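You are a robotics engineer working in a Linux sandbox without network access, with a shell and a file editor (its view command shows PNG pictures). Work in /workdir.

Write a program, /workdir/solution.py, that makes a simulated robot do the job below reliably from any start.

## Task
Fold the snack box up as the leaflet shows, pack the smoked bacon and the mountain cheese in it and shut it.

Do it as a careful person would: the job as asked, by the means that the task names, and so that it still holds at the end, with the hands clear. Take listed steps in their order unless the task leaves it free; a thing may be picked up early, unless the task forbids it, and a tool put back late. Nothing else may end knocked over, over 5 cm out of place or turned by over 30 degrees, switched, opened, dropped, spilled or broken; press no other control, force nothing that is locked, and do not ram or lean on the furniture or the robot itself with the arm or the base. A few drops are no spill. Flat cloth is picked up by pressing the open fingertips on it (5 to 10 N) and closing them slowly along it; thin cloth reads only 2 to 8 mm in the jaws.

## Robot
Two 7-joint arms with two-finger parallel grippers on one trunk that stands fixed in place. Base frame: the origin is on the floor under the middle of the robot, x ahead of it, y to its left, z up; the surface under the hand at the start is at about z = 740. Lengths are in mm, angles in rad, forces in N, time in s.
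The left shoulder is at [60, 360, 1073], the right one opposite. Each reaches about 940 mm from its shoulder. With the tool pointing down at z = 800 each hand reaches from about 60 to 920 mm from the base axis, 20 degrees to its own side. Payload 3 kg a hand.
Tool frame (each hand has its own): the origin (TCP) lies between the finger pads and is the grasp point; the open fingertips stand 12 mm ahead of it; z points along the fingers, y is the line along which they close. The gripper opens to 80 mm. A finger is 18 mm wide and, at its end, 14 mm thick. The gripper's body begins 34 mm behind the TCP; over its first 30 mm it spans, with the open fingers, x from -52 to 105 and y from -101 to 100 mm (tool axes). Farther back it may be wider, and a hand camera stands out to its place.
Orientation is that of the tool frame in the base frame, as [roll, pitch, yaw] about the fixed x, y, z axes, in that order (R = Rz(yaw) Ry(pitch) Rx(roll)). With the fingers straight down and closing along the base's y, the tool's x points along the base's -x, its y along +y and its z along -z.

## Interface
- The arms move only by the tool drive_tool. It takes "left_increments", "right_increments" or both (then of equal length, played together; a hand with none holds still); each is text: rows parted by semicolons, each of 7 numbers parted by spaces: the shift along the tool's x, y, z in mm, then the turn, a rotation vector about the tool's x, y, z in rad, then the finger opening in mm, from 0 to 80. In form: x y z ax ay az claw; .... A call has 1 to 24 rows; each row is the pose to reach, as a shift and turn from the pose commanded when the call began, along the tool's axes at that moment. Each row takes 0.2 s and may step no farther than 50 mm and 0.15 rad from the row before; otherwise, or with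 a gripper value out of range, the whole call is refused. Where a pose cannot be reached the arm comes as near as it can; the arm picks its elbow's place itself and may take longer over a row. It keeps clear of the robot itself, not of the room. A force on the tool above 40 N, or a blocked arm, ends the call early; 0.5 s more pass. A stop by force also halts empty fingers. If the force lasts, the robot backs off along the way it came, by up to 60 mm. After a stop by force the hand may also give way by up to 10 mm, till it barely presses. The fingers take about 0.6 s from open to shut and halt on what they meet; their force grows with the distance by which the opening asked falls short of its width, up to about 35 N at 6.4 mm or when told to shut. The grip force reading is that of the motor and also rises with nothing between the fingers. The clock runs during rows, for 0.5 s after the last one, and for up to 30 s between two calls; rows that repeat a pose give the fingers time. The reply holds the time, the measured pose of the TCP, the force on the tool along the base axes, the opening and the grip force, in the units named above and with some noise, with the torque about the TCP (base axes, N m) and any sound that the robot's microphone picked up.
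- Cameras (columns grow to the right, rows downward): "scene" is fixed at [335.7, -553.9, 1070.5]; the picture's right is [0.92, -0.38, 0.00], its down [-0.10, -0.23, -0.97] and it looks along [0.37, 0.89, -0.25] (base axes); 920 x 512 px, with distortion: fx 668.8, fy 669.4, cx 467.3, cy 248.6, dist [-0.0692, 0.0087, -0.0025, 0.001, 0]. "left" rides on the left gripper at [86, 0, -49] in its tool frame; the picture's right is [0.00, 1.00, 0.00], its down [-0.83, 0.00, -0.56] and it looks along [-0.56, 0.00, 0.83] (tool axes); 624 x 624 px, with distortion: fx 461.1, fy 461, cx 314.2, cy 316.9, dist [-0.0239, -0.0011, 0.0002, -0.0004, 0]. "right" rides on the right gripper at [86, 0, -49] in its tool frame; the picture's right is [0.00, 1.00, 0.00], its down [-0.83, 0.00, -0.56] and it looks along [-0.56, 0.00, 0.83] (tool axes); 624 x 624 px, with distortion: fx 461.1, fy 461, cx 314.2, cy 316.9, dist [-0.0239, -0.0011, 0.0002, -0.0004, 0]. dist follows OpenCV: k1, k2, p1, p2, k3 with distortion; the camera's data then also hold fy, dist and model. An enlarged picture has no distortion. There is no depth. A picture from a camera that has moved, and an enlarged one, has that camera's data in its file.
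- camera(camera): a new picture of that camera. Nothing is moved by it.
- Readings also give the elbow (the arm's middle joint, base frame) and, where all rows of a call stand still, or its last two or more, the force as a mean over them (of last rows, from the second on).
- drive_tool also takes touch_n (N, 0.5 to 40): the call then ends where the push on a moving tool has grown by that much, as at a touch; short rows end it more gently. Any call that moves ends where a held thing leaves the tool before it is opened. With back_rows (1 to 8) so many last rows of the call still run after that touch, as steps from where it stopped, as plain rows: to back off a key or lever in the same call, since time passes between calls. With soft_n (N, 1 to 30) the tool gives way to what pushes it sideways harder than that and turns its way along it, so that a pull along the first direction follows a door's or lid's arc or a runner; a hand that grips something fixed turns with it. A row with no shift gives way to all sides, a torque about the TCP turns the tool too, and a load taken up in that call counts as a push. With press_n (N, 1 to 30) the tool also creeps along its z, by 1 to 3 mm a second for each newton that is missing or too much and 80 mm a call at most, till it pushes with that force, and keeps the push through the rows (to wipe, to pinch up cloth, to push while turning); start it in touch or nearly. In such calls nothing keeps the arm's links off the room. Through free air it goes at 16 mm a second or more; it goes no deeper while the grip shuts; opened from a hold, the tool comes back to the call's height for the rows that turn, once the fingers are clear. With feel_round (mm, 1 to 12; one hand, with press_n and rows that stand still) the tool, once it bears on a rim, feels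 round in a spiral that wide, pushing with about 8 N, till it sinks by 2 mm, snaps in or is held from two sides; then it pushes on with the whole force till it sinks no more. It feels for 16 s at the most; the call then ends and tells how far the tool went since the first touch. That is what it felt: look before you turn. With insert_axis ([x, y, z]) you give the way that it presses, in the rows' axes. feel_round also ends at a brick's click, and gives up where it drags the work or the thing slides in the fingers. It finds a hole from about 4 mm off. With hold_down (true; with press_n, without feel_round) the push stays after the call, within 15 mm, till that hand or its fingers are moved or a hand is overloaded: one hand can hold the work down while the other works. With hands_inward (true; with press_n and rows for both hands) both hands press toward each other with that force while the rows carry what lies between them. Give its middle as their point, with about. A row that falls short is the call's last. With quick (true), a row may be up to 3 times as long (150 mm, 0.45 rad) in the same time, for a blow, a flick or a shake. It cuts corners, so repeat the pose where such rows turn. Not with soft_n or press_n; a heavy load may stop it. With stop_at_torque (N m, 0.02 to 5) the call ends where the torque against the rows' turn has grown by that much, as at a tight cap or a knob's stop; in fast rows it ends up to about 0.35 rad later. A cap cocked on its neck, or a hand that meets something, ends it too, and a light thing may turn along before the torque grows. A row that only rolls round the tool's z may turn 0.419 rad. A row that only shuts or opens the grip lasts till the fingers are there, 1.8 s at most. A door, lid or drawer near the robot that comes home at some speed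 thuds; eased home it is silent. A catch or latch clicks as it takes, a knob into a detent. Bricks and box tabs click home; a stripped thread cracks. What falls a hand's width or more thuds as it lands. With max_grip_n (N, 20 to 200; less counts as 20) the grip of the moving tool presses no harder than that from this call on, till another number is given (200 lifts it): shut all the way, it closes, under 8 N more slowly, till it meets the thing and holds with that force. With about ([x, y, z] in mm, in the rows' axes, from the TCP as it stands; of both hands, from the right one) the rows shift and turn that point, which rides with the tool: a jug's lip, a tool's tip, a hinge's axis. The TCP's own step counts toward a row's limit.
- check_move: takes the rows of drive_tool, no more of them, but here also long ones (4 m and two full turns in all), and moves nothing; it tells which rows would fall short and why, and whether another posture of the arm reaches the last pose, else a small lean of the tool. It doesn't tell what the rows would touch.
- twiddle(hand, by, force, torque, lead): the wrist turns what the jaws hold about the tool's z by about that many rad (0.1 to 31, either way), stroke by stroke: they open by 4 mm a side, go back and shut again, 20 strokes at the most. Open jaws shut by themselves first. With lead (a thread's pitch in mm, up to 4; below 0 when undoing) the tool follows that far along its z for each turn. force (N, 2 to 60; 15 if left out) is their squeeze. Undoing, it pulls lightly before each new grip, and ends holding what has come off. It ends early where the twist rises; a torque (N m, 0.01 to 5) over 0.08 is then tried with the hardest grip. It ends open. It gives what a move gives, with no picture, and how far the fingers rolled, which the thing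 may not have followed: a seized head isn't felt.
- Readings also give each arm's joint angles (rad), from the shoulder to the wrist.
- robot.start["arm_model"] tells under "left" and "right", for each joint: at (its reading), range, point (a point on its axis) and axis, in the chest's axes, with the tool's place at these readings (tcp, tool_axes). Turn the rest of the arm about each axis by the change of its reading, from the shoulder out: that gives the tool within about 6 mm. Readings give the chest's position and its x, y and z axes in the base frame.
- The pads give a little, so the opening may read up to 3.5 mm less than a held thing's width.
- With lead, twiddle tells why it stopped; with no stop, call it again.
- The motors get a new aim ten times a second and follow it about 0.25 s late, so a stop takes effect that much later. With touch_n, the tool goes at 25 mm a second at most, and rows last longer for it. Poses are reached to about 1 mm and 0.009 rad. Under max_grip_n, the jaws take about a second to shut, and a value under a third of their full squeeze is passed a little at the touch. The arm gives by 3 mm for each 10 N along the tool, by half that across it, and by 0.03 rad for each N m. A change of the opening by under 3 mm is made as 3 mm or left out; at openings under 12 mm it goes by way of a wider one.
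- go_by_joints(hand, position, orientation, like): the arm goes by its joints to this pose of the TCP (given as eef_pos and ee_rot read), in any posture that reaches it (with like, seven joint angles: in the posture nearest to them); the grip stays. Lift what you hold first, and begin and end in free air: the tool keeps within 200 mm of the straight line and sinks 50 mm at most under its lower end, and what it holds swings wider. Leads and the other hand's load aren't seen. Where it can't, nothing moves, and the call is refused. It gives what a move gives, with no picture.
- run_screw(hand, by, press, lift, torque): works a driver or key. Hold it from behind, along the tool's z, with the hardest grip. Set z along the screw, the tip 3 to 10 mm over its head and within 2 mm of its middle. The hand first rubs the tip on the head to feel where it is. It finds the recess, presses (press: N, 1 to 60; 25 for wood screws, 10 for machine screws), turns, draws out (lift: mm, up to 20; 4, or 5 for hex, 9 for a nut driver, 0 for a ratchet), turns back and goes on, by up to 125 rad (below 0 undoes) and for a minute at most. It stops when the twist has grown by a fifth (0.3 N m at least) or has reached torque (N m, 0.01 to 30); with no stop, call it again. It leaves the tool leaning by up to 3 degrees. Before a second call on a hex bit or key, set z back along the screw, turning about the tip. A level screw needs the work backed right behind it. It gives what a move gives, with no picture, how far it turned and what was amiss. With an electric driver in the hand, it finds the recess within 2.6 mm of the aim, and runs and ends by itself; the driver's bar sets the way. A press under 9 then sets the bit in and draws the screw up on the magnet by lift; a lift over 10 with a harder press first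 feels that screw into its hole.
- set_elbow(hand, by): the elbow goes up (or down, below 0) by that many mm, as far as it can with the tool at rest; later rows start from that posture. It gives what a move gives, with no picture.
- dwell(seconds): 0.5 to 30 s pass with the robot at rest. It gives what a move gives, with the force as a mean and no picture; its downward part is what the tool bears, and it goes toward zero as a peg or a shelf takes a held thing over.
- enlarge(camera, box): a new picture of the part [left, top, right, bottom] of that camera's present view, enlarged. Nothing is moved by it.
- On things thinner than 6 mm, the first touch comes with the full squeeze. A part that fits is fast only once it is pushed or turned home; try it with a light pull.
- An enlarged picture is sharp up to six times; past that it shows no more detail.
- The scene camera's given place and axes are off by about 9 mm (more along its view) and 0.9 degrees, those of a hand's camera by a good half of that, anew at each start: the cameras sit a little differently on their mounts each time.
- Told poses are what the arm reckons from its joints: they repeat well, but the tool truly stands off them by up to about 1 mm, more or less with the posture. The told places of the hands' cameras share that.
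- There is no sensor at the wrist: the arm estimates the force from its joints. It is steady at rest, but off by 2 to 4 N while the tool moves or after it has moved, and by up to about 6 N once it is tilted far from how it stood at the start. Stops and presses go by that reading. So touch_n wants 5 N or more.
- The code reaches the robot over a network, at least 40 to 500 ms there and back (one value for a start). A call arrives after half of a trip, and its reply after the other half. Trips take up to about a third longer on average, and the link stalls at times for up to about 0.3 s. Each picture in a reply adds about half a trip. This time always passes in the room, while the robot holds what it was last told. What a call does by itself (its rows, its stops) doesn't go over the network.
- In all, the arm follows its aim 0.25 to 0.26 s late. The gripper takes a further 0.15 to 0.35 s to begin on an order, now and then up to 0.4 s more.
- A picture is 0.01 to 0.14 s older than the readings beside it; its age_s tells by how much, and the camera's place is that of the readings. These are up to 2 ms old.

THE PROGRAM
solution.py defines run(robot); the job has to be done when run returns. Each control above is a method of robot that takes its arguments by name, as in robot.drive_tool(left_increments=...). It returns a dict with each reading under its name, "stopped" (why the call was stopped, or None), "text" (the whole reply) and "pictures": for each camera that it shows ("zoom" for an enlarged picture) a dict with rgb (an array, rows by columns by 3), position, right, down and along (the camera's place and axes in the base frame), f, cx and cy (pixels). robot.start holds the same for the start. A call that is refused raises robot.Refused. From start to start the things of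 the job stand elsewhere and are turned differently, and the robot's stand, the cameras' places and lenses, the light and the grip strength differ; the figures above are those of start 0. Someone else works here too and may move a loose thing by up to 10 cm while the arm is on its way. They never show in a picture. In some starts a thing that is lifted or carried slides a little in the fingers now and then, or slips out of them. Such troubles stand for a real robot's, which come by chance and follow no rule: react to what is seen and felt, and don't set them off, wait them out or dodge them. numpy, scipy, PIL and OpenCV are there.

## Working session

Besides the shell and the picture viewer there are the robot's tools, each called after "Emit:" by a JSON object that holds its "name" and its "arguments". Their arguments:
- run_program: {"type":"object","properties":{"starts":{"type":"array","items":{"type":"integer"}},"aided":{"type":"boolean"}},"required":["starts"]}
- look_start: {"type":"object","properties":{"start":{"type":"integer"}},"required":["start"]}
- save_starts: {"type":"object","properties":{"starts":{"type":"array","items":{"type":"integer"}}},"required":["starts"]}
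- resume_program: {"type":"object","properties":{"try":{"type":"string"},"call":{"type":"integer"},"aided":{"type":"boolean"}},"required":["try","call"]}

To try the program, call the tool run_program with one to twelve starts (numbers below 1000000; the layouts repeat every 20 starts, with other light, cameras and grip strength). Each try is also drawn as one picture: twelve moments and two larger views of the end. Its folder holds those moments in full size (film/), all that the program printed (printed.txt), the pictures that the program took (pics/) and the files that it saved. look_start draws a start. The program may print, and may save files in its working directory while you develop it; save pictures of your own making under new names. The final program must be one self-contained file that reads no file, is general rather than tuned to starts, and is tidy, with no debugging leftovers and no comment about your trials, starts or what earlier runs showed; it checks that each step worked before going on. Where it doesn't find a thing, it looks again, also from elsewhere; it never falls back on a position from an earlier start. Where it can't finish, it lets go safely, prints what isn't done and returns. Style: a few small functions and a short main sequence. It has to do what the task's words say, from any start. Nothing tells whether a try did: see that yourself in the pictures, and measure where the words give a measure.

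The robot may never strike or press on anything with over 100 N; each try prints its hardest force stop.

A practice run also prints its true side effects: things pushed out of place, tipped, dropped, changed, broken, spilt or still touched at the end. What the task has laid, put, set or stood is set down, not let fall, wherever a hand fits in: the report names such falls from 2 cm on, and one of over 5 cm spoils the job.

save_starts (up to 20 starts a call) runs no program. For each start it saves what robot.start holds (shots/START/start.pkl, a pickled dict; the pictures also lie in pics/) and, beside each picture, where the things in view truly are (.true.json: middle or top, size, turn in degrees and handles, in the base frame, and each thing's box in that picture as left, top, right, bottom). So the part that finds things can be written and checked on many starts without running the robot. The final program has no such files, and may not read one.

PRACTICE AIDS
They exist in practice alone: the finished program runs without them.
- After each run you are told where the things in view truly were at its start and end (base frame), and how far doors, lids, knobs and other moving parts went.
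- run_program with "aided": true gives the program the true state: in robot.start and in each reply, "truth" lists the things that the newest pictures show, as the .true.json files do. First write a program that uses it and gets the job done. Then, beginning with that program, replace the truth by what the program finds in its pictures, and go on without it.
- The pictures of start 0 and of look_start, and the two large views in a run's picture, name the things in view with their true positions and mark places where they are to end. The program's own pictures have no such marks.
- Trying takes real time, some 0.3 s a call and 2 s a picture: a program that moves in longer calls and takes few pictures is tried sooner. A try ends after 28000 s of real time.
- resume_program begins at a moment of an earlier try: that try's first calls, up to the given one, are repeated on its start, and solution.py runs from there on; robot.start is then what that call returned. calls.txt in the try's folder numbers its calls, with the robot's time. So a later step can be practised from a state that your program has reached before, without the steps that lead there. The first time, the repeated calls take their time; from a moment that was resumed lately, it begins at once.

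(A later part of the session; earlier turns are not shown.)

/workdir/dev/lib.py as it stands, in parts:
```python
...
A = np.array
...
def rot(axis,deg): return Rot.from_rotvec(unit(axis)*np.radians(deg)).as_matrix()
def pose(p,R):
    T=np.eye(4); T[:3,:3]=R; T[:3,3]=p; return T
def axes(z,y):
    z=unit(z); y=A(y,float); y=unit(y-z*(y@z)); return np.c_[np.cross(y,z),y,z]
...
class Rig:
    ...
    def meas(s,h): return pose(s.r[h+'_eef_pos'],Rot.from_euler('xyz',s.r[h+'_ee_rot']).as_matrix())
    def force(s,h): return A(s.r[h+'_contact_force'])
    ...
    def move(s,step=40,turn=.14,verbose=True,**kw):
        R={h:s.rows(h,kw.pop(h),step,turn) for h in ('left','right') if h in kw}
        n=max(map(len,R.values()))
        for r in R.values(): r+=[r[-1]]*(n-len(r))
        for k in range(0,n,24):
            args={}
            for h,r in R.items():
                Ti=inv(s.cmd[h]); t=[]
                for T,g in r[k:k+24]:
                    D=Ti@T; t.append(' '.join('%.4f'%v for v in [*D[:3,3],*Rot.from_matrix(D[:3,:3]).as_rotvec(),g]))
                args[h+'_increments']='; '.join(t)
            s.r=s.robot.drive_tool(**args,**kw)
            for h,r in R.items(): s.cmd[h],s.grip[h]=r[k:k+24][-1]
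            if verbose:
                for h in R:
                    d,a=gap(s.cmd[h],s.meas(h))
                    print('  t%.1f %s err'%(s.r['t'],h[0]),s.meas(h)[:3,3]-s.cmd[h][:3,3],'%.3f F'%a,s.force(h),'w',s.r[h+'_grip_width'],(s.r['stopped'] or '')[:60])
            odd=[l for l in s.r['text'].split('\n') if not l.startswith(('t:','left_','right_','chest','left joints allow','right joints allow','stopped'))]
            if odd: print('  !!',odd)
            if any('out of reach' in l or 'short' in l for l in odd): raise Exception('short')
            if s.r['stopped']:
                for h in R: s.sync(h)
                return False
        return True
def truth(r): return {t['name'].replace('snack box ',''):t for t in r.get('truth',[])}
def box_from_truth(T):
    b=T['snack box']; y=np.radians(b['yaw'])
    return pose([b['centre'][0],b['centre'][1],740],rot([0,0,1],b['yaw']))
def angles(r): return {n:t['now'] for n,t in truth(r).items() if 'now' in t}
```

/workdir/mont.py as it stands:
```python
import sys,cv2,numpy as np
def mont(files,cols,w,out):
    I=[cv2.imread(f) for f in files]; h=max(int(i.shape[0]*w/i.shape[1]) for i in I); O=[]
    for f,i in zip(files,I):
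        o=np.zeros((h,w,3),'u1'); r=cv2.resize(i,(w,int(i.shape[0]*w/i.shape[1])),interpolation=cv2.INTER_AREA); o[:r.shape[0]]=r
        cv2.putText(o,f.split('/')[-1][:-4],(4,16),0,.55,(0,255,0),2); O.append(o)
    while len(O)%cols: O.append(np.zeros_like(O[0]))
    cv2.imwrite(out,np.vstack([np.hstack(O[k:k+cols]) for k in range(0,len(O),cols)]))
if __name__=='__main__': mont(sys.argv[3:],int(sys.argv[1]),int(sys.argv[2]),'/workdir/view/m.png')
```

View /workdir/view/m.png

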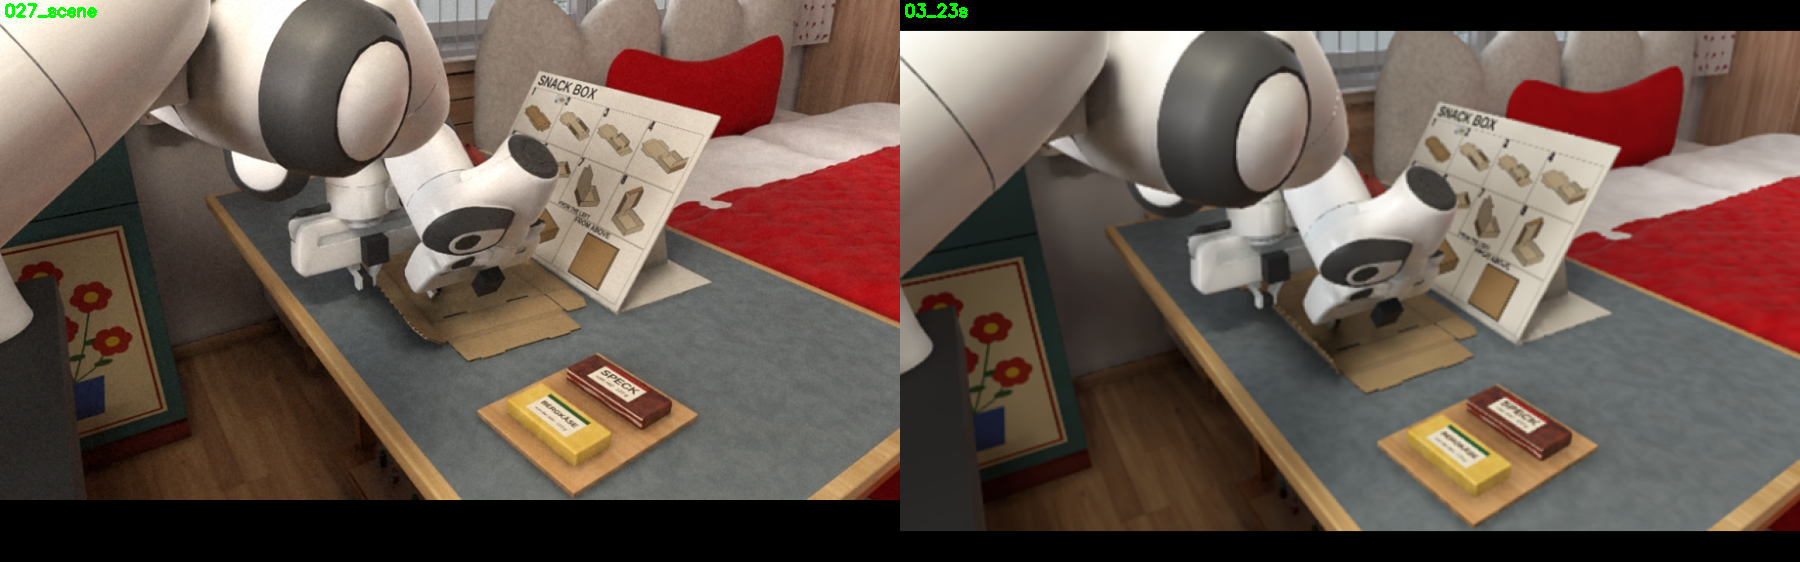

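```bash
cd /workdir; sed -i "s/'right joints allow','stopped'/'right joints allow','stopped','stops so far'/" dev/lib.py; cat > dev/e2.py <<'E'
def run(robot):
    g=Rig(robot); B=box_from_truth(truth(robot.start))
    def tip(p,z=[0,0,-1],y=[0,1,0]): 
        R=axes(z,y); return B@pose(A(p,float)-R@[0,0,12],R)
    def st(tag,pic=False):
        r=robot.camera(camera='scene') if pic else g.r
        T=truth(r); print(tag,{k:v for k,v in angles(r).items() if abs(v)>.5},T.get('snack box',{}).get('centre'),T.get('snack box',{}).get('yaw'),g.force('left'),g.force('right'))
    q=dict(verbose=False)
    zl=[0,0,-1]
    L=lambda u,z: tip([u-14,15,z],zl,y=[1,0,0])
    zr=[0,np.sin(.6),-np.cos(.6)]; H=lambda z: tip([40,-35,z],zr,[1,0,0])
    g.move(right=[(H(100),70),H(20)],left=[(L(-150,100),0),L(-150,15)],**q)
    g.move(right=[H(7),H(-7)],step=3,left=[L(-146,-.3)]); 
    g.move(left=[L(-123,-.3)]+[L(-91.5+16+a*.03-48*np.cos(np.radians(a)),-.3+48*np.sin(np.radians(a))) for a in range(5,61,5)],step=6,**q); st('60')
    g.move(left=[L(-150,25)],step=8,**q); st('free')
    for amax,hold in ((75,0),(90,0),(90,20),(105,0),(120,0),(135,0),(150,0),(165,0)):
        B=box_from_truth(truth(g.r)); a0=angles(g.r)['left side']
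        def P(a):
            t=np.radians(a)
            if a<=90: return L(-91.5-48*np.cos(t)-1.5*np.sin(t),max(2,48*np.sin(t)-8))
            return L(-91.5-40*np.cos(t)-1.5*np.sin(t),1.5+39*np.sin(t)-1.5*np.cos(t))
        way=[P(a) for a in np.arange(a0-15,amax+1,5)]+[P(amax)]
        g.move(left=way+[None],step=10,**q); st('to %d'%amax,amax==135)
        if hold: g.r=robot.dwell(seconds=hold); st('held')
        g.move(left=[P(a) for a in np.arange(amax,amax-65,-8)],step=10,**q); st('free')
        if amax==105: zl=[0,-.2,-1]
    g.r=robot.dwell(seconds=30); st('30s')
E
cat dev/lib.py dev/e2.py > solution.py
```

```text
(no output)
```

Emit:
{"name": "run_program", "arguments": {"starts": [6], "aided": true}}

```text
start 6: the program ran to its end; ended at 126 s after 23 calls; force stops 0; side effects: snack box is still touched; snack box left side is still touched; picture: runs/010_start6/film.png
truly, at the start (base frame, mm): snack box middle [680.0, 127.0, 741.0], turned 0.0 degrees; smoked bacon middle [702.0, -226.0, 757.0], turned -87.0 degrees; snack box inside top [680.0, 129.0, 743.0], turned 0.0 degrees; mountain cheese middle [610.0, -231.0, 757.0], turned -87.0 degrees; snack box left back ear middle [564.0, 247.0, 741.0], turned to 0.0 degrees (shut 90.0, open 0.0); snack box left side middle [565.0, 127.0, 741.0], turned to 0.0 degrees (shut 90.0, open 0.0); snack box back wall middle [680.0, 248.0, 741.0], turned to -0.0 degrees (shut 90.0, open 0.0); snack box left lid wing middle [573.0, 366.0, 741.0], turned to 0.0 degrees (shut 90.0, open 0.0); picnic board middle [656.0, -228.0, 744.0], turned -87.0 degrees; snack box lid middle [679.0, 364.0, 741.0], turned to 0.0 degrees (shut 90.0, open 0.0); snack box left front ear middle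 [566.0, 4.0, 741.0], turned to -0.0 degrees (shut 90.0, open 0.0); snack box inner wall middle [682.0, -48.0, 741.0], turned to 0.0 degrees (shut 90.0, open 0.0); snack box right back ear middle [795.0, 248.0, 741.0], turned to 0.0 degrees (shut 90.0, open 0.0); snack box front wall middle [681.0, 7.0, 741.0], turned to -0.0 degrees (shut 90.0, open 0.0); snack box wall top middle [681.0, -21.0, 741.0], turned to -0.0 degrees (shut 90.0, open 0.0); snack box right side middle [796.0, 128.0, 741.0], turned to 0.0 degrees (shut 90.0, open 0.0)
truly, at the end (base frame, mm): snack box middle [690.0, 126.0, 741.0], turned -1.0 degrees; smoked bacon middle [702.0, -226.0, 757.0], turned -87.0 degrees; snack box inside top [690.0, 128.0, 743.0], turned -1.0 degrees; mountain cheese middle [610.0, -231.0, 757.0], turned -87.0 degrees; snack box left side middle [602.0, 128.0, 765.0], turned to 99.4 degrees (shut 90.0, open 0.0); snack box front wall middle [687.0, 5.0, 742.0], turned to 0.0 degrees (shut 90.0, open 0.0); snack box right side middle [805.0, 124.0, 742.0], turned to 0.0 degrees (shut 90.0, open 0.0); snack box left back ear middle [593.0, 246.0, 767.0], turned to -26.4 degrees (shut 90.0, open 0.0); snack box wall top middle [686.0, -22.0, 742.0], turned to -0.0 degrees (shut 90.0, open 0.0); snack box right front ear middle [802.0, 1.0, 742.0], turned to 0.0 degrees (shut 90.0, open 0.0); snack box left front ear middle [586.0, 9.0, 767.0], turned to -27.4 degrees (shut 90.0, open 0.0); snack box inner wall middle [686.0, -49.0, 742.0], turned to -0.0 degrees (shut 90.0, open 0.0); snack box back wall middle [693.0, 247.0, 741.0], turned to 0.0 degrees (shut 90.0, open 0.0); snack box right back ear middle [808.0, 244.0, 742.0], turned to 0.0 degrees (shut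 90.0, open 0.0); leaflet middle [950.0, 117.0, 873.0], turned -94.0 degrees; snack box left lid wing middle [589.0, 368.0, 742.0], turned to 0.0 degrees (shut 90.0, open 0.0)
truly, parts that move: snack box left back ear turns from 90 (shut) to 0 (open) degrees: 0 at the start, -41.5 to 0.1 on the way, -26.4 at the end; snack box left side turns from 90 (shut) to 0 (open) degrees: 0 at the start, 0 to 151 on the way, 99.4 at the end; snack box back wall turns from 90 (shut) to 0 (open) degrees: -0 at the start, -0 to -0 on the way, 0 at the end; snack box left lid wing turns from 90 (shut) to 0 (open) degrees: 0 at the start, 0 to 0 on the way, 0 at the end; snack box lid turns from 90 (shut) to 0 (open) degrees: 0 at the start, 0 to 0 on the way, 0 at the end; snack box left front ear turns from 90 (shut) to 0 (open) degrees: -0 at the start, -41.5 to 0.1 on the way, -27.4 at the end; snack box inner wall turns from 90 (shut) to 0 (open) degrees: 0 at the start, 0 to 0 on the way, -0 at the end; snack box right back ear turns from 90 (shut) to 0 (open) degrees: 0 at the start, 0 to 0 on the way, 0 at the end
  t6.7 l err [-0.5  0.1  0.6] 0.003 F [ 1.5 -1.4  0.1] w 0.0 
  t6.7 r err [ 0.9 -0.  14.8] 0.008 F [-7.9 -2.7 29.3] w 70.0 
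60 {'left side': 64.4} [690.0, 125.0, 741.0] -1.0 [-8.4  2.4  7.2] [ 5.3 -2.4 24.7]
free {'left side': 30.3} [690.0, 125.0, 741.0] -1.0 [ 2.4 -1.5  0.1] [ 4.8 -2.2 25. ]
to 75 {'left side': 69.0} [690.0, 126.0, 741.0] -1.0 [-7.9 -0.8  5.7] [ 5.2 -2.1 24.8]
free {'left side': 28.4} [690.0, 126.0, 741.0] -1.0 [ 0.5 -1.3 -0.9] [ 4.5 -2.3 25.3]
to 90 {'left side': 86.9} [690.0, 126.0, 741.0] -1.0 [-4.  -0.8  2.9] [ 4.7 -2.2 25.1]
free {'left side': 43.5} [690.0, 126.0, 741.0] -1.0 [ 1.  -1.3 -0.4] [ 4.4 -2.  25.3]
to 90 {'left side': 86.3} [690.0, 126.0, 741.0] -1.0 [-3.7 -0.9  2. ] [ 4.6 -2.1 25.3]
held {'left side': 86.3} [690.0, 126.0, 741.0] -1.0 [-3.8 -0.7  1.6] [ 4.5 -2.  25.3]
free {'left side': 49.7} [690.0, 126.0, 741.0] -1.0 [ 1.6 -0.4 -0.8] [ 4.2 -2.  25.8]
to 105 {'left side': 101.4} [690.0, 126.0, 741.0] -1.0 [-5.1 -3.2  0.8] [ 4.3 -2.  25.3]
free {'left side': 54.5} [690.0, 126.0, 741.0] -1.0 [ 1.  -1.6  0.4] [ 4.1 -2.3 25.5]
to 120 {'left side': 116.5} [690.0, 126.0, 741.0] -1.0 [-3.2 -0.7  2.3] [ 4.  -1.7 25.3]
free {'left side': 61.9} [690.0, 126.0, 741.0] -1.0 [ 2.1 -1.2 -0.7] [ 3.7 -1.8 25.6]
to 135 {'left side': 132.7} [690.0, 126.0, 741.0] -1.0 [-4.  -2.7  1.6] [ 3.9 -1.6 25.3]
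free {'left side': 72.1} [690.0, 126.0, 741.0] -1.0 [ 2.8 -0.1 -0.9] [ 3.6 -1.9 25.7]
to 150 {'left side': 142.1, 'left back ear': -14.9, 'left front ear': -14.9} [690.0, 126.0, 741.0] -1.0 [-8.6 -0.3  7.4] [ 4.3 -1.5 25.2]
free {'left side': 84.5, 'left back ear': -3.7, 'left front ear': -3.7} [690.0, 126.0, 741.0] -1.0 [ 2.7 -0.1 -0.2] [ 3.4 -1.8 25.6]
to 165 {'left side': 151.0, 'left back ear': -41.5, 'left front ear': -41.5} [690.0, 126.0, 741.0] -1.0 [-11.9   1.3  14.5] [ 4.6 -1.4 24.7]
free {'left side': 99.0, 'left back ear': -26.4, 'left front ear': -27.4} [690.0, 126.0, 741.0] -1.0 [ 1.1 -0.8 -2.1] [ 3.5 -1.8 25.7]
30s {'left side': 99.4, 'left back ear': -26.4, 'left front ear': -27.4} [690.0, 126.0, 741.0] -1.0 [ 1.2  0.3 -2.3] [ 3.  -1.6 25.6]
```

```bash
cd /workdir
cat > dev/e3.py <<'E'
UP=A([0,0,1.])
def run(robot):
    g=Rig(robot); q=dict(verbose=False)
    def Bx(): return box_from_truth(truth(g.r))
    def st(tag,pic=None):
        if pic: g.r=robot.camera(camera=pic)
        T=truth(g.r); print(tag,{k:v for k,v in angles(g.r).items() if abs(v)>.5},T['snack box']['centre'],T['snack box']['yaw'],g.force('left'),g.r['left_grip_width'],g.r['left_grip_force'])
    def stage(hinge,inward,ysign,L,a0,a1,h,press=12,lead=4,hold=0,dmax=72,dbg=False):
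        B=Bx(); hinge=A(hinge,float); n=A(inward,float)
        d=min(dmax,94-(6 if a0<5 else 4)-L*np.cos(np.radians(a0))-1.5*np.sin(np.radians(a0)))
        def hand(beta,w,dz):
            z=-np.sin(beta)*n-np.cos(beta)*UP; y=np.cos(beta)*n-np.sin(beta)*UP
            return B@pose(hinge+d*n+(3+dz)*UP-12*z-(w/2+14)*y,axes(z,y*ysign))
        def link(a):
            t=np.radians(a)
            def sol(r,hh):
                E=A([-r*np.cos(t)-1.5*np.sin(t),1.5+r*np.sin(t)-1.5*np.cos(t)]); D=np.hypot(d-E[0],E[1]-3)
                return np.arctan2(E[1]-3,d-E[0])-np.arcsin(hh/D),np.sqrt(D*D-hh*hh)-14
            b,w=sol(L,h)
            if t>np.pi/2+b: b,w=sol(L-h,0)
            return b,w
        b0,w0=link(a0)
        g.move(left=[(hand(b0,80,60),80),hand(b0,80,4)],**q)
        g.move(left=[hand(b0,80,-press)],step=5,**q)
        g.move(left=[(hand(b0,w0,-press),w0-lead),None,None,None],max_grip_n=20,**q)
        if dbg: st('  pinched')
        way=[]
        for a in np.linspace(a0,a1,int((a1-a0)/5)+2)[1:]:
            b,w=link(a); way.append((hand(b,w,-press),w-lead*min(1,(a1-a)/25+(a1<90))))
        if dbg:
            for k in range(0,len(way),4): g.move(left=way[k:k+4],**q); st('  ..')
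        else: g.move(left=way+[None,None],**q)
        st(' bent to %d (beta %.0f d %.0f)'%(a1,np.degrees(b),d),'left' if a1>135 else None)
        if hold: g.r=robot.dwell(seconds=hold)
        back=[(hand(*link(a),-press),link(a)[1]) for a in np.arange(a1,a1*.6,-12)]
        b=link(a1*.45)[0]
        g.move(left=back+[(hand(b,80,-press),80),None,hand(b,80,4),hand(b,80,40)],**q); st('free')
    for name,hinge,inward,ys,L in (('left side',[-91.5,0,0],[1,0,0],1,47.5),('right side',[91.5,0,0],[-1,0,0],-1,47.5)):
        stage(hinge,inward,ys,L,0,62,-.3,dbg=True)
        if angles(g.r)[name]<15: continue
        stage(hinge,inward,ys,L,angles(g.r)[name],110,15,dbg=name=='left side')
        stage(hinge,inward,ys,L,angles(g.r)[name],140,11)
E
cat dev/lib.py dev/e3.py > solution.py
```

```text
(no output)
```

Emit:
{"name": "run_program", "arguments": {"starts": [6], "aided": true}}

```text
start 6: the program ran to its end; ended at 37 s after 16 calls; force stops 2, the hardest at 43 N; side effects: none; picture: runs/011_start6/film.png
truly, at the start (base frame, mm): snack box middle [680.0, 127.0, 741.0], turned 0.0 degrees; smoked bacon middle [702.0, -226.0, 757.0], turned -87.0 degrees; snack box inside top [680.0, 129.0, 743.0], turned 0.0 degrees; mountain cheese middle [610.0, -231.0, 757.0], turned -87.0 degrees; snack box left back ear middle [564.0, 247.0, 741.0], turned to 0.0 degrees (shut 90.0, open 0.0); snack box left side middle [565.0, 127.0, 741.0], turned to 0.0 degrees (shut 90.0, open 0.0); snack box back wall middle [680.0, 248.0, 741.0], turned to -0.0 degrees (shut 90.0, open 0.0); snack box left lid wing middle [573.0, 366.0, 741.0], turned to 0.0 degrees (shut 90.0, open 0.0); picnic board middle [656.0, -228.0, 744.0], turned -87.0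 degrees; snack box lid middle [679.0, 364.0, 741.0], turned to 0.0 degrees (shut 90.0, open 0.0); snack box left front ear middle [566.0, 4.0, 741.0], turned to -0.0 degrees (shut 90.0, open 0.0); snack box inner wall middle [682.0, -48.0, 741.0], turned to 0.0 degrees (shut 90.0, open 0.0); snack box right back ear middle [795.0, 248.0, 741.0], turned to 0.0 degrees (shut 90.0, open 0.0); snack box front wall middle [681.0, 7.0, 741.0], turned to -0.0 degrees (shut 90.0, open 0.0); snack box wall top middle [681.0, -21.0, 741.0], turned to -0.0 degrees (shut 90.0, open 0.0); snack box right side middle [796.0, 128.0, 741.0], turned to 0.0 degrees (shut 90.0, open 0.0)
truly, at the end (base frame, mm): snack box middle [677.0, 128.0, 742.0], turned 0.0 degrees; smoked bacon middle [702.0, -226.0, 757.0], turned -87.0 degrees; snack box inside top [677.0, 129.0, 743.0], turned 0.0 degrees; mountain cheese middle [610.0, -231.0, 757.0], turned -87.0 degrees; snack box right side middle [793.0, 128.0, 742.0], turned to 0.0 degrees (shut 90.0, open 0.0); snack box right back ear middle [792.0, 248.0, 742.0], turned to 0.0 degrees (shut 90.0, open 0.0); snack box right front ear middle [794.0, 6.0, 742.0], turned to 0.0 degrees (shut 90.0, open 0.0); leaflet middle [957.0, 116.0, 873.0], turned -94.0 degrees; snack box front wall middle [678.0, 7.0, 742.0], turned to 0.1 degrees (shut 90.0, open 0.0); snack box back wall middle [677.0, 248.0, 742.0], turned to -0.0 degrees (shut 90.0, open 0.0); snack box wall top middle [678.0, -21.0, 742.0], turned to -0.0 degrees (shut 90.0, open 0.0); snack box inner wall middle [678.0, -48.0, 742.0], turned to -0.0 degrees (shut 90.0, open 0.0); snack box left side middle [562.0, 127.0, 742.0], turned to 0.1 degrees (shut 90.0, open 0.0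); snack box right lid wing middle [782.0, 368.0, 742.0], turned to 0.0 degrees (shut 90.0, open 0.0); snack box left back ear middle [561.0, 247.0, 742.0], turned to 0.1 degrees (shut 90.0, open 0.0); snack box left front ear middle [563.0, 4.0, 742.0], turned to 0.0 degrees (shut 90.0, open 0.0)
truly, parts that move: snack box left back ear turns from 90 (shut) to 0 (open) degrees: 0 at the start, 0 to 0.2 on the way, 0.1 at the end; snack box left side turns from 90 (shut) to 0 (open) degrees: 0 at the start, 0 to 12.3 on the way, 0.1 at the end; snack box back wall turns from 90 (shut) to 0 (open) degrees: -0 at the start, -0 to -0 on the way, -0 at the end; snack box left lid wing turns from 90 (shut) to 0 (open) degrees: 0 at the start, 0 to 0 on the way, 0 at the end; snack box lid turns from 90 (shut) to 0 (open) degrees: 0 at the start, 0 to 0 on the way, 0 at the end; snack box left front ear turns from 90 (shut) to 0 (open) degrees: -0 at the start, -0 to -0 on the way, 0 at the end; snack box inner wall turns from 90 (shut) to 0 (open) degrees: 0 at the start, 0 to 0 on the way, -0 at the end; snack box right back ear turns from 90 (shut) to 0 (open) degrees: 0 at the start, 0 to 0 on the way, 0 at the end
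  pinched {} [681.0, 127.0, 741.0] 0.0 [ 0.2 -0.9  2.1] 76.0 0.2
  .. {'left side': 12.3} [682.0, 127.0, 741.0] 0.0 [-7.8  1.  19.4] 72.6 17.5
  .. {} [681.0, 127.0, 741.0] 0.0 [-3.4  1.1 18. ] 65.3 0.1
  .. {} [680.0, 126.0, 741.0] 0.0 [-5.2 -0.2 17.9] 59.0 0.0
  .. {} [681.0, 126.0, 741.0] 0.0 [-8.1  2.  20.6] 58.5 0.0
 bent to 62 (beta 32 d 40) {} [681.0, 126.0, 741.0] 0.0 [-8.1  2.  20.6] 58.5 0.0
free {} [682.0, 127.0, 742.0] 0.0 [ 0.6 -0.4 -1.5] 80.1 0.0
  pinched {} [683.0, 127.0, 741.0] 0.0 [ 1.5 -0.8 20. ] 72.1 10.1
  .. {} [682.0, 127.0, 741.0] 0.0 [ 2.7 -2.  12.8] 68.3 0.0
  .. {} [683.0, 127.0, 741.0] 1.0 [ 5.6  0.4 13. ] 64.4 0.0
  .. {} [683.0, 127.0, 741.0] 1.0 [ 7.  -0.6 15.3] 59.8 0.2
  .. {} [682.0, 127.0, 741.0] 1.0 [ 1.9 -1.  14.3] 55.9 0.0
 bent to 62 (beta 32 d 40) {} [682.0, 127.0, 741.0] 1.0 [ 1.9 -1.  14.3] 55.9 0.0
free {} [677.0, 128.0, 742.0] 0.0 [ 0.3 -1.2  0.4] 80.1 0.2
```

```bash
cd /workdir; python3 - <<'E'
s=open('dev/e3.py').read()
s=s.replace("press=12,lead=4","press=8,lead=5")
s=s.replace("g.r['left_grip_width'],g.r['left_grip_force'])","g.r['left_grip_width'],g.r['left_grip_force'],'cmd %.1f'%g.grip['left'],g.meas('left')[:3,3]-g.cmd['left'][:3,3],np.degrees(Rot.from_matrix(g.meas('left')[:3,:3]@g.cmd['left'][:3,:3].T).as_rotvec()))")
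s=s.replace("    for name,hinge","""    B=Bx(); R=axes([0,0,-1],[1,0,0]); P=lambda x,z: B@pose([x,40,z+12],R)
    g.move(left=[(P(0,60),80),P(0,6)],**q); g.move(left=[P(0,0),P(-70,0),None,P(-70,60)],step=10,**q); st('dragged')
    for name,hinge""")
s=s.replace("hand(b0,80,4)],**q)\n        g.move(left=[hand(b0,80,-press)],step=5,**q)","hand(b0,80,4)],**q)\n        g.move(left=[hand(b0,80,-6)],step=4,**q)\n        if dbg: st('  down')")
s=s.replace("(hand(b0,w0,-press),w0-lead)","(hand(b0,w0,-6),w0-lead)").replace("range(0,len(way),4): g.move(left=way[k:k+4]","range(0,len(way),2): g.move(left=way[k:k+2]")
open('dev/e3.py','w').write(s)
E
cat dev/lib.py dev/e3.py > solution.py
```

```text
(no output)
```

Emit:
{"name": "run_program", "arguments": {"starts": [6], "aided": true}}

```text
start 6: the program ran to its end; ended at 47 s after 24 calls; force stops 0; side effects: none; picture: runs/012_start6/film.png
truly, at the start (base frame, mm): snack box middle [680.0, 127.0, 741.0], turned 0.0 degrees; smoked bacon middle [702.0, -226.0, 757.0], turned -87.0 degrees; snack box inside top [680.0, 129.0, 743.0], turned 0.0 degrees; mountain cheese middle [610.0, -231.0, 757.0], turned -87.0 degrees; snack box left back ear middle [564.0, 247.0, 741.0], turned to 0.0 degrees (shut 90.0, open 0.0); snack box left side middle [565.0, 127.0, 741.0], turned to 0.0 degrees (shut 90.0, open 0.0); snack box back wall middle [680.0, 248.0, 741.0], turned to -0.0 degrees (shut 90.0, open 0.0); snack box left lid wing middle [573.0, 366.0, 741.0], turned to 0.0 degrees (shut 90.0, open 0.0); picnic board middle [656.0, -228.0, 744.0], turned -87.0 degrees; snack box lid middle [679.0, 364.0, 741.0], turned to 0.0 degrees (shut 90.0, open 0.0); snack box left front ear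 middle [566.0, 4.0, 741.0], turned to -0.0 degrees (shut 90.0, open 0.0); snack box inner wall middle [682.0, -48.0, 741.0], turned to 0.0 degrees (shut 90.0, open 0.0); snack box right back ear middle [795.0, 248.0, 741.0], turned to 0.0 degrees (shut 90.0, open 0.0); snack box front wall middle [681.0, 7.0, 741.0], turned to -0.0 degrees (shut 90.0, open 0.0); snack box wall top middle [681.0, -21.0, 741.0], turned to -0.0 degrees (shut 90.0, open 0.0); snack box right side middle [796.0, 128.0, 741.0], turned to 0.0 degrees (shut 90.0, open 0.0)
truly, at the end (base frame, mm): snack box middle [640.0, 125.0, 742.0], turned -1.0 degrees; smoked bacon middle [702.0, -226.0, 757.0], turned -87.0 degrees; snack box inside top [640.0, 127.0, 743.0], turned -1.0 degrees; mountain cheese middle [610.0, -231.0, 757.0], turned -87.0 degrees; snack box right side middle [756.0, 123.0, 742.0], turned to 1.0 degrees (shut 90.0, open 0.0); snack box right back ear middle [757.0, 243.0, 742.0], turned to 0.1 degrees (shut 90.0, open 0.0); snack box right front ear middle [753.0, 0.0, 742.0], turned to -0.0 degrees (shut 90.0, open 0.0); snack box back wall middle [642.0, 246.0, 741.0], turned to -0.0 degrees (shut 90.0, open 0.0); snack box front wall middle [638.0, 4.0, 742.0], turned to 0.0 degrees (shut 90.0, open 0.0); snack box wall top middle [637.0, -23.0, 742.0], turned to -0.0 degrees (shut 90.0, open 0.0); leaflet middle [950.0, 117.0, 873.0], turned -94.0 degrees; snack box inner wall middle [637.0, -50.0, 742.0], turned to -0.0 degrees (shut 90.0, open 0.0); snack box left side middle [524.0, 127.0, 742.0], turned to 0.9 degrees (shut 90.0, open 0.0); snack box right lid wing middle [750.0, 363.0, 742.0], turned to 0.0 degrees (shut 90.0, open 0.0); snack box left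 back ear middle [526.0, 247.0, 742.0], turned to 0.0 degrees (shut 90.0, open 0.0); snack box left front ear middle [522.0, 4.0, 742.0], turned to -0.0 degrees (shut 90.0, open 0.0)
truly, parts that move: snack box left back ear turns from 90 (shut) to 0 (open) degrees: 0 at the start, 0 to 0 on the way, 0 at the end; snack box left side turns from 90 (shut) to 0 (open) degrees: 0 at the start, 0 to 0.9 on the way, 0.9 at the end; snack box back wall turns from 90 (shut) to 0 (open) degrees: -0 at the start, -0 to -0 on the way, -0 at the end; snack box left lid wing turns from 90 (shut) to 0 (open) degrees: 0 at the start, 0 to 0 on the way, 0 at the end; snack box lid turns from 90 (shut) to 0 (open) degrees: 0 at the start, 0 to 0 on the way, -0 at the end; snack box left front ear turns from 90 (shut) to 0 (open) degrees: -0 at the start, -0 to -0 on the way, -0 at the end; snack box inner wall turns from 90 (shut) to 0 (open) degrees: 0 at the start, 0 to 0 on the way, -0 at the end; snack box right back ear turns from 90 (shut) to 0 (open) degrees: 0 at the start, 0 to 0.1 on the way, 0.1 at the end
6.5] [-0.1 -1.2  0. ]
  .. {'left side': 0.9} [644.0, 125.0, 741.0] -1.0 [-4.5  0.5 12. ] 68.5 0.0 cmd 67.8 [ 1.1 -1.1  5.7] [-0.1 -0.8  0.1]
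  .. {'left side': 0.9} [643.0, 125.0, 741.0] -1.0 [-1.  -1.1 10.5] 64.9 0.0 cmd 66.3 [ 1.1 -1.2  5.1] [-0.3 -1.4  0.1]
  .. {'left side': 0.9} [643.0, 125.0, 741.0] -1.0 [-3.   2.5 10.7] 64.4 0.0 cmd 64.2 [ 0.5 -1.2  5.4] [-0.1 -0.9  0.1]
  .. {'left side': 0.9} [643.0, 125.0, 741.0] -1.0 [-1.  -0.6  9.4] 60.9 0.1 cmd 61.5 [ 0.  -1.4  5.3] [-0.1 -0.9  0.1]
  .. {'left side': 0.9} [642.0, 125.0, 741.0] -1.0 [-3.5 -1.2 10.3] 56.4 0.0 cmd 58.3 [ 0.1 -1.   5.1] [-0.1 -0.4 -0. ]
  .. {'left side': 0.9} [643.0, 125.0, 741.0] -1.0 [-4.8 -1.1 11.8] 56.3 0.0 cmd 56.4 [-0.8 -1.3  5.3] [-0.1 -0.5 -0. ]
 bent to 62 (beta 32 d 40) {'left side': 0.9} [643.0, 125.0, 741.0] -1.0 [-4.8 -1.1 11.8] 56.3 0.0 cmd 56.4 [-0.8 -1.3  5.3] [-0.1 -0.5 -0. ]
free {'left side': 0.9} [646.0, 125.0, 742.0] -1.0 [ 1.1 -1.1 -2.2] 80.1 0.0 cmd 80.0 [-0.5  0.3 -0. ] [0.1 0.1 0.2]
  down {'left side': 0.9} [647.0, 125.0, 741.0] -1.0 [-5.4  2.8 11.2] 79.7 0.0 cmd 80.0 [0.2 0.  6.5] [-0.1 -0.1  0.1]
  pinched {'left side': 0.9} [645.0, 125.0, 741.0] -1.0 [3.2 0.5 9.8] 69.2 2.3 cmd 69.1 [ 2.1 -0.2  6.3] [-0.2  0.1  0.1]
  .. {'right side': 1.0, 'left side': 0.9} [645.0, 125.0, 741.0] -1.0 [ 2.7  0.3 10. ] 68.3 0.0 cmd 68.7 [ 1.6 -0.2  7.1] [-0.1  0.4  0.1]
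  .. {'right side': 1.0, 'left side': 0.9} [644.0, 125.0, 741.0] -1.0 [5.  0.9 7.5] 68.2 0.0 cmd 67.8 [1.2 0.  6.2] [-0.4  0.7  0.2]
  .. {'right side': 1.0, 'left side': 0.9} [645.0, 125.0, 741.0] -1.0 [3.8 0.1 8.2] 64.8 0.1 cmd 66.3 [ 1.2 -0.2  6.2] [0.  0.6 0.2]
  .. {'right side': 1.0, 'left side': 0.9} [644.0, 125.0, 741.0] -1.0 [4.1 0.  6.9] 64.4 0.2 cmd 64.2 [ 1.4 -0.5  6.4] [-0.1  0.2  0.2]
  .. {'right side': 1.0, 'left side': 0.9} [644.0, 125.0, 741.0] -1.0 [ 1.5 -0.7  9.3] 61.0 0.1 cmd 61.5 [ 1.  -0.7  5.9] [-0.1  0.3  0.1]
  .. {'right side': 1.0, 'left side': 0.9} [645.0, 125.0, 741.0] -1.0 [ 4.8 -1.9  9.4] 57.1 0.1 cmd 58.3 [ 1.  -0.5  6. ] [-0.3 -0.1  0.1]
  .. {'right side': 1.0, 'left side': 0.9} [644.0, 125.0, 741.0] -1.0 [ 5.8 -0.7  8.3] 57.1 0.1 cmd 56.4 [ 1.4 -0.5  6.3] [-0.4  0.   0.1]
 bent to 62 (beta 32 d 40) {'right side': 1.0, 'left side': 0.9} [644.0, 125.0, 741.0] -1.0 [ 5.8 -0.7  8.3] 57.1 0.1 cmd 56.4 [ 1.4 -0.5  6.3] [-0.4  0.   0.1]
free {'right side': 1.0, 'left side': 0.9} [640.0, 125.0, 742.0] -1.0 [ 0.8 -1.7 -0.8] 79.7 0.1 cmd 80.0 [ 0.  -0.1 -0.1] [-0.2 -0.1 -0.1]
```

```bash
cd /workdir; head -4 runs/012_start6/printed.txt
```

```text
dragged {} [640.0, 126.0, 742.0] -1.0 [ 1.3 -1.4 -1.9] 80.1 0.1 cmd 80.0 [-0.2  0.3  0.2] [-0.2  0.1  0.3]
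  down {} [640.0, 126.0, 741.0] -1.0 [-3.7  2.  15.3] 80.1 0.0 cmd 80.0 [-0.1  0.2  6.7] [-0.1  0.1  0.2]
  pinched {} [643.0, 125.0, 741.0] -1.0 [-1.6  1.2 12.7] 69.5 1.6 cmd 69.1 [ 0.4 -0.8  6.6] [-0.1 -0.2  0.3]
  .. {'left side': 0.9} [644.0, 125.0, 741.0] -1.0 [-2.6 -0.2 10.7] 68.9 0.0 cmd 68.7 [ 1.4 -1.1  6.5] [-0.1 -1.2  0. ]
```

```bash
cd /workdir; cat > dev/e4.py <<'E'
UP=A([0,0,1.])
def run(robot):
    g=Rig(robot); q=dict(verbose=False)
    def Bx(): return box_from_truth(truth(g.r))
    def st(tag,h='left'):
        T=truth(g.r); print(tag,T['snack box']['centre'],T['snack box']['yaw'],g.force(h),g.r[h+'_grip_width'],g.r[h+'_grip_force'],g.meas(h)[:3,3]-g.cmd[h][:3,3])
    B=Bx(); R=axes([0,0,-1],[0,1,0]); P=lambda x,y,z: B@pose([x,y,z+15],R)
    g.move(left=[(P(0,80,60),80),P(0,80,6)],**q)
    x=0
    for pr in (3,6,10):
        g.move(left=[P(x,80,-pr),None],step=4,**q); st('press %d'%pr)
        g.move(left=[P(x-30,80,-pr),None],step=5,**q); st('  moved -30'); x-=30
        g.move(left=[P(x,80,6),None],step=5,**q); st('  up')
    # pad corner / outer corner friction against a held blank
    B=Bx(); zr=[0,np.sin(.5),-np.cos(.5)]; H=lambda z: B@pose(A([0,-100,z])-12*A(zr),axes(zr,[1,0,0]))
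    g.move(right=[(H(80),80),H(15)],**q); g.move(right=[H(-8)],step=4,**q); st('hold','right')
    g.move(left=[P(0,80,6),P(0,80,-3)],step=10,**q); st('flat')
    g.move(left=[P(0,110,-3),None],step=4,**q); st('  slid')
    g.move(left=[P(0,80,-3),None],step=4,**q); st('  slid back')
    g.move(left=[P(0,80,-8),None],step=4,**q); st('press 8')
    g.move(left=[(None,0),None,None,None,None,None,None],max_grip_n=20,**q); st('  squeeze')
    g.move(left=[None,None,None,None,None,None],**q); st('  squeeze')
    g.move(left=[P(0,80,10),(None,80),None,None],step=6,**q)
    Rt=rot([1,0,0],-20)@R; Q=lambda y,z: B@pose(A([0,y,3+z])-Rt@[0,54,12],Rt)
    g.move(left=[Q(110,10),Q(110,-4)],step=4,**q); st('corner')
    g.move(left=[Q(140,-4),None],step=4,**q); st('  slid')
    g.move(left=[Q(110,-4),None],step=4,**q); st('  slid back')
    g.move(left=[Q(110,20)],right=[H(30)],step=6,**q)
E
cat dev/lib.py dev/e4.py > solution.py
```

```text
(no output)
```

Emit:
{"name": "run_program", "arguments": {"starts": [6], "aided": true}}

```text
start 6: the program ran to its end; ended at 58 s after 23 calls; force stops 0; side effects: none; picture: runs/013_start6/film.png
truly, at the start (base frame, mm): snack box middle [680.0, 127.0, 741.0], turned 0.0 degrees; smoked bacon middle [702.0, -226.0, 757.0], turned -87.0 degrees; snack box inside top [680.0, 129.0, 743.0], turned 0.0 degrees; mountain cheese middle [610.0, -231.0, 757.0], turned -87.0 degrees; snack box left back ear middle [564.0, 247.0, 741.0], turned to 0.0 degrees (shut 90.0, open 0.0); snack box left side middle [565.0, 127.0, 741.0], turned to 0.0 degrees (shut 90.0, open 0.0); snack box back wall middle [680.0, 248.0, 741.0], turned to -0.0 degrees (shut 90.0, open 0.0); snack box left lid wing middle [573.0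, 366.0, 741.0], turned to 0.0 degrees (shut 90.0, open 0.0); picnic board middle [656.0, -228.0, 744.0], turned -87.0 degrees; snack box lid middle [679.0, 364.0, 741.0], turned to 0.0 degrees (shut 90.0, open 0.0); snack box left front ear middle [566.0, 4.0, 741.0], turned to -0.0 degrees (shut 90.0, open 0.0); snack box inner wall middle [682.0, -48.0, 741.0], turned to 0.0 degrees (shut 90.0, open 0.0); snack box right back ear middle [795.0, 248.0, 741.0], turned to 0.0 degrees (shut 90.0, open 0.0); snack box front wall middle [681.0, 7.0, 741.0], turned to -0.0 degrees (shut 90.0, open 0.0); snack box wall top middle [681.0, -21.0, 741.0], turned to -0.0 degrees (shut 90.0, open 0.0); snack box right side middle [796.0, 128.0, 741.0], turned to 0.0 degrees (shut 90.0, open 0.0)
truly, at the end (base frame, mm): snack box middle [614.0, 126.0, 742.0], turned 0.0 degrees; smoked bacon middle [702.0, -226.0, 757.0], turned -87.0 degrees; snack box inside top [614.0, 128.0, 743.0], turned 0.0 degrees; mountain cheese middle [610.0, -231.0, 757.0], turned -87.0 degrees; snack box front wall middle [615.0, 5.0, 741.0], turned to 0.0 degrees (shut 90.0, open 0.0); snack box wall top middle [615.0, -22.0, 742.0], turned to 0.1 degrees (shut 90.0, open 0.0); snack box back wall middle [613.0, 247.0, 742.0], turned to -0.0 degrees (shut 90.0, open 0.0); snack box inner wall middle [616.0, -49.0, 742.0], turned to -0.0 degrees (shut 90.0, open 0.0); snack box left front ear middle [500.0, 2.0, 742.0], turned to 0.0 degrees (shut 90.0, open 0.0); snack box right front ear middle [731.0, 4.0, 742.0], turned to 0.0 degrees (shut 90.0, open 0.0); snack box left back ear middle [498.0, 245.0, 742.0], turned to 0.0 degrees (shut 90.0, open 0.0); snack box left side middle [498.0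, 125.0, 742.0], turned to 0.0 degrees (shut 90.0, open 0.0); snack box right back ear middle [729.0, 247.0, 742.0], turned to 0.0 degrees (shut 90.0, open 0.0); snack box right side middle [730.0, 127.0, 742.0], turned to 0.0 degrees (shut 90.0, open 0.0); snack box lid middle [612.0, 362.0, 741.0], turned to 0.0 degrees (shut 90.0, open 0.0); snack box left lid wing middle [506.0, 364.0, 742.0], turned to 0.0 degrees (shut 90.0, open 0.0)
truly, parts that move: snack box left back ear turns from 90 (shut) to 0 (open) degrees: 0 at the start, 0 to 0 on the way, 0 at the end; snack box left side turns from 90 (shut) to 0 (open) degrees: 0 at the start, 0 to 0 on the way, 0 at the end; snack box back wall turns from 90 (shut) to 0 (open) degrees: -0 at the start, -0 to -0 on the way, -0 at the end; snack box left lid wing turns from 90 (shut) to 0 (open) degrees: 0 at the start, 0 to 0 on the way, 0 at the end; snack box lid turns from 90 (shut) to 0 (open) degrees: 0 at the start, 0 to 0 on the way, 0 at the end; snack box left front ear turns from 90 (shut) to 0 (open) degrees: -0 at the start, -0 to -0 on the way, 0 at the end; snack box inner wall turns from 90 (shut) to 0 (open) degrees: 0 at the start, 0 to 0 on the way, -0 at the end; snack box right back ear turns from 90 (shut) to 0 (open) degrees: 0 at the start, 0 to 0 on the way, 0 at the end
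press 3 [681.0, 127.0, 741.0] 0.0 [-1.7 -0.7  6.7] 80.1 0.1 [-0.2  0.   3.5]
  moved -30 [664.0, 127.0, 741.0] 0.0 [ 3.7 -1.   4.6] 80.1 0.1 [0.6 0.2 3.4]
  up [663.0, 127.0, 742.0] 0.0 [ 0.7 -1.  -2.2] 80.1 0.0 [-0.4  0.3 -0.2]
press 6 [664.0, 127.0, 741.0] 0.0 [-4.4  0.5 12.1] 80.1 0.0 [0.1 0.2 6.3]
  moved -30 [641.0, 126.0, 741.0] 0.0 [ 4.9 -1.1  9.2] 80.1 0.0 [ 2.4 -0.5  6.2]
  up [639.0, 126.0, 742.0] 0.0 [ 0.6 -0.5 -3. ] 80.1 0.0 [-0.1 -0.7 -0.1]
press 10 [640.0, 126.0, 741.0] 0.0 [-5.9  0.3 20.8] 80.1 0.0 [ 0.3 -0.8 10.1]
  moved -30 [617.0, 126.0, 741.0] 1.0 [ 8.4  0.1 17.1] 80.1 0.0 [ 5.1 -1.2 10.1]
  up [613.0, 126.0, 742.0] 1.0 [ 1.8 -1.4 -1.8] 80.1 0.1 [-0.6 -0.4  0.3]
hold [613.0, 126.0, 742.0] 1.0 [-10.3  -5.   34.2] 80.1 0.0 [ 0.6  0.4 14.8]
flat [613.0, 126.0, 741.0] 1.0 [-4.6 -1.4  7.5] 79.9 0.0 [-1.2 -0.3  3. ]
  slid [614.0, 126.0, 741.0] 1.0 [ 0.6 -5.5  4. ] 79.9 0.1 [-0.4 -1.3  3.2]
  slid back [614.0, 126.0, 741.0] 1.0 [0.3 5.2 6.8] 79.9 0.1 [-0.3  2.   2.9]
press 8 [614.0, 126.0, 741.0] 1.0 [-4.5  7.4 18.4] 79.9 0.1 [-0.3  2.   7.8]
  squeeze [614.0, 126.0, 741.0] 1.0 [-4.1 -0.8 15.8] 0.0 23.9 [-0.3 -1.5  8.1]
  squeeze [614.0, 126.0, 741.0] 1.0 [-3.8 -0.9 15.9] 0.0 23.8 [-0.2 -1.5  8.1]
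corner [614.0, 126.0, 741.0] 1.0 [ 0.9 -0.7  6.3] 79.6 0.2 [-0.6 -0.2  3.3]
  slid [614.0, 126.0, 741.0] 1.0 [ 1.3 -8.1  5.1] 79.1 0.1 [-0.2 -3.3  3.6]
  slid back [614.0, 126.0, 741.0] 1.0 [0.1 7.6 5.2] 80.1 0.8 [0.6 3.1 3.1]
```

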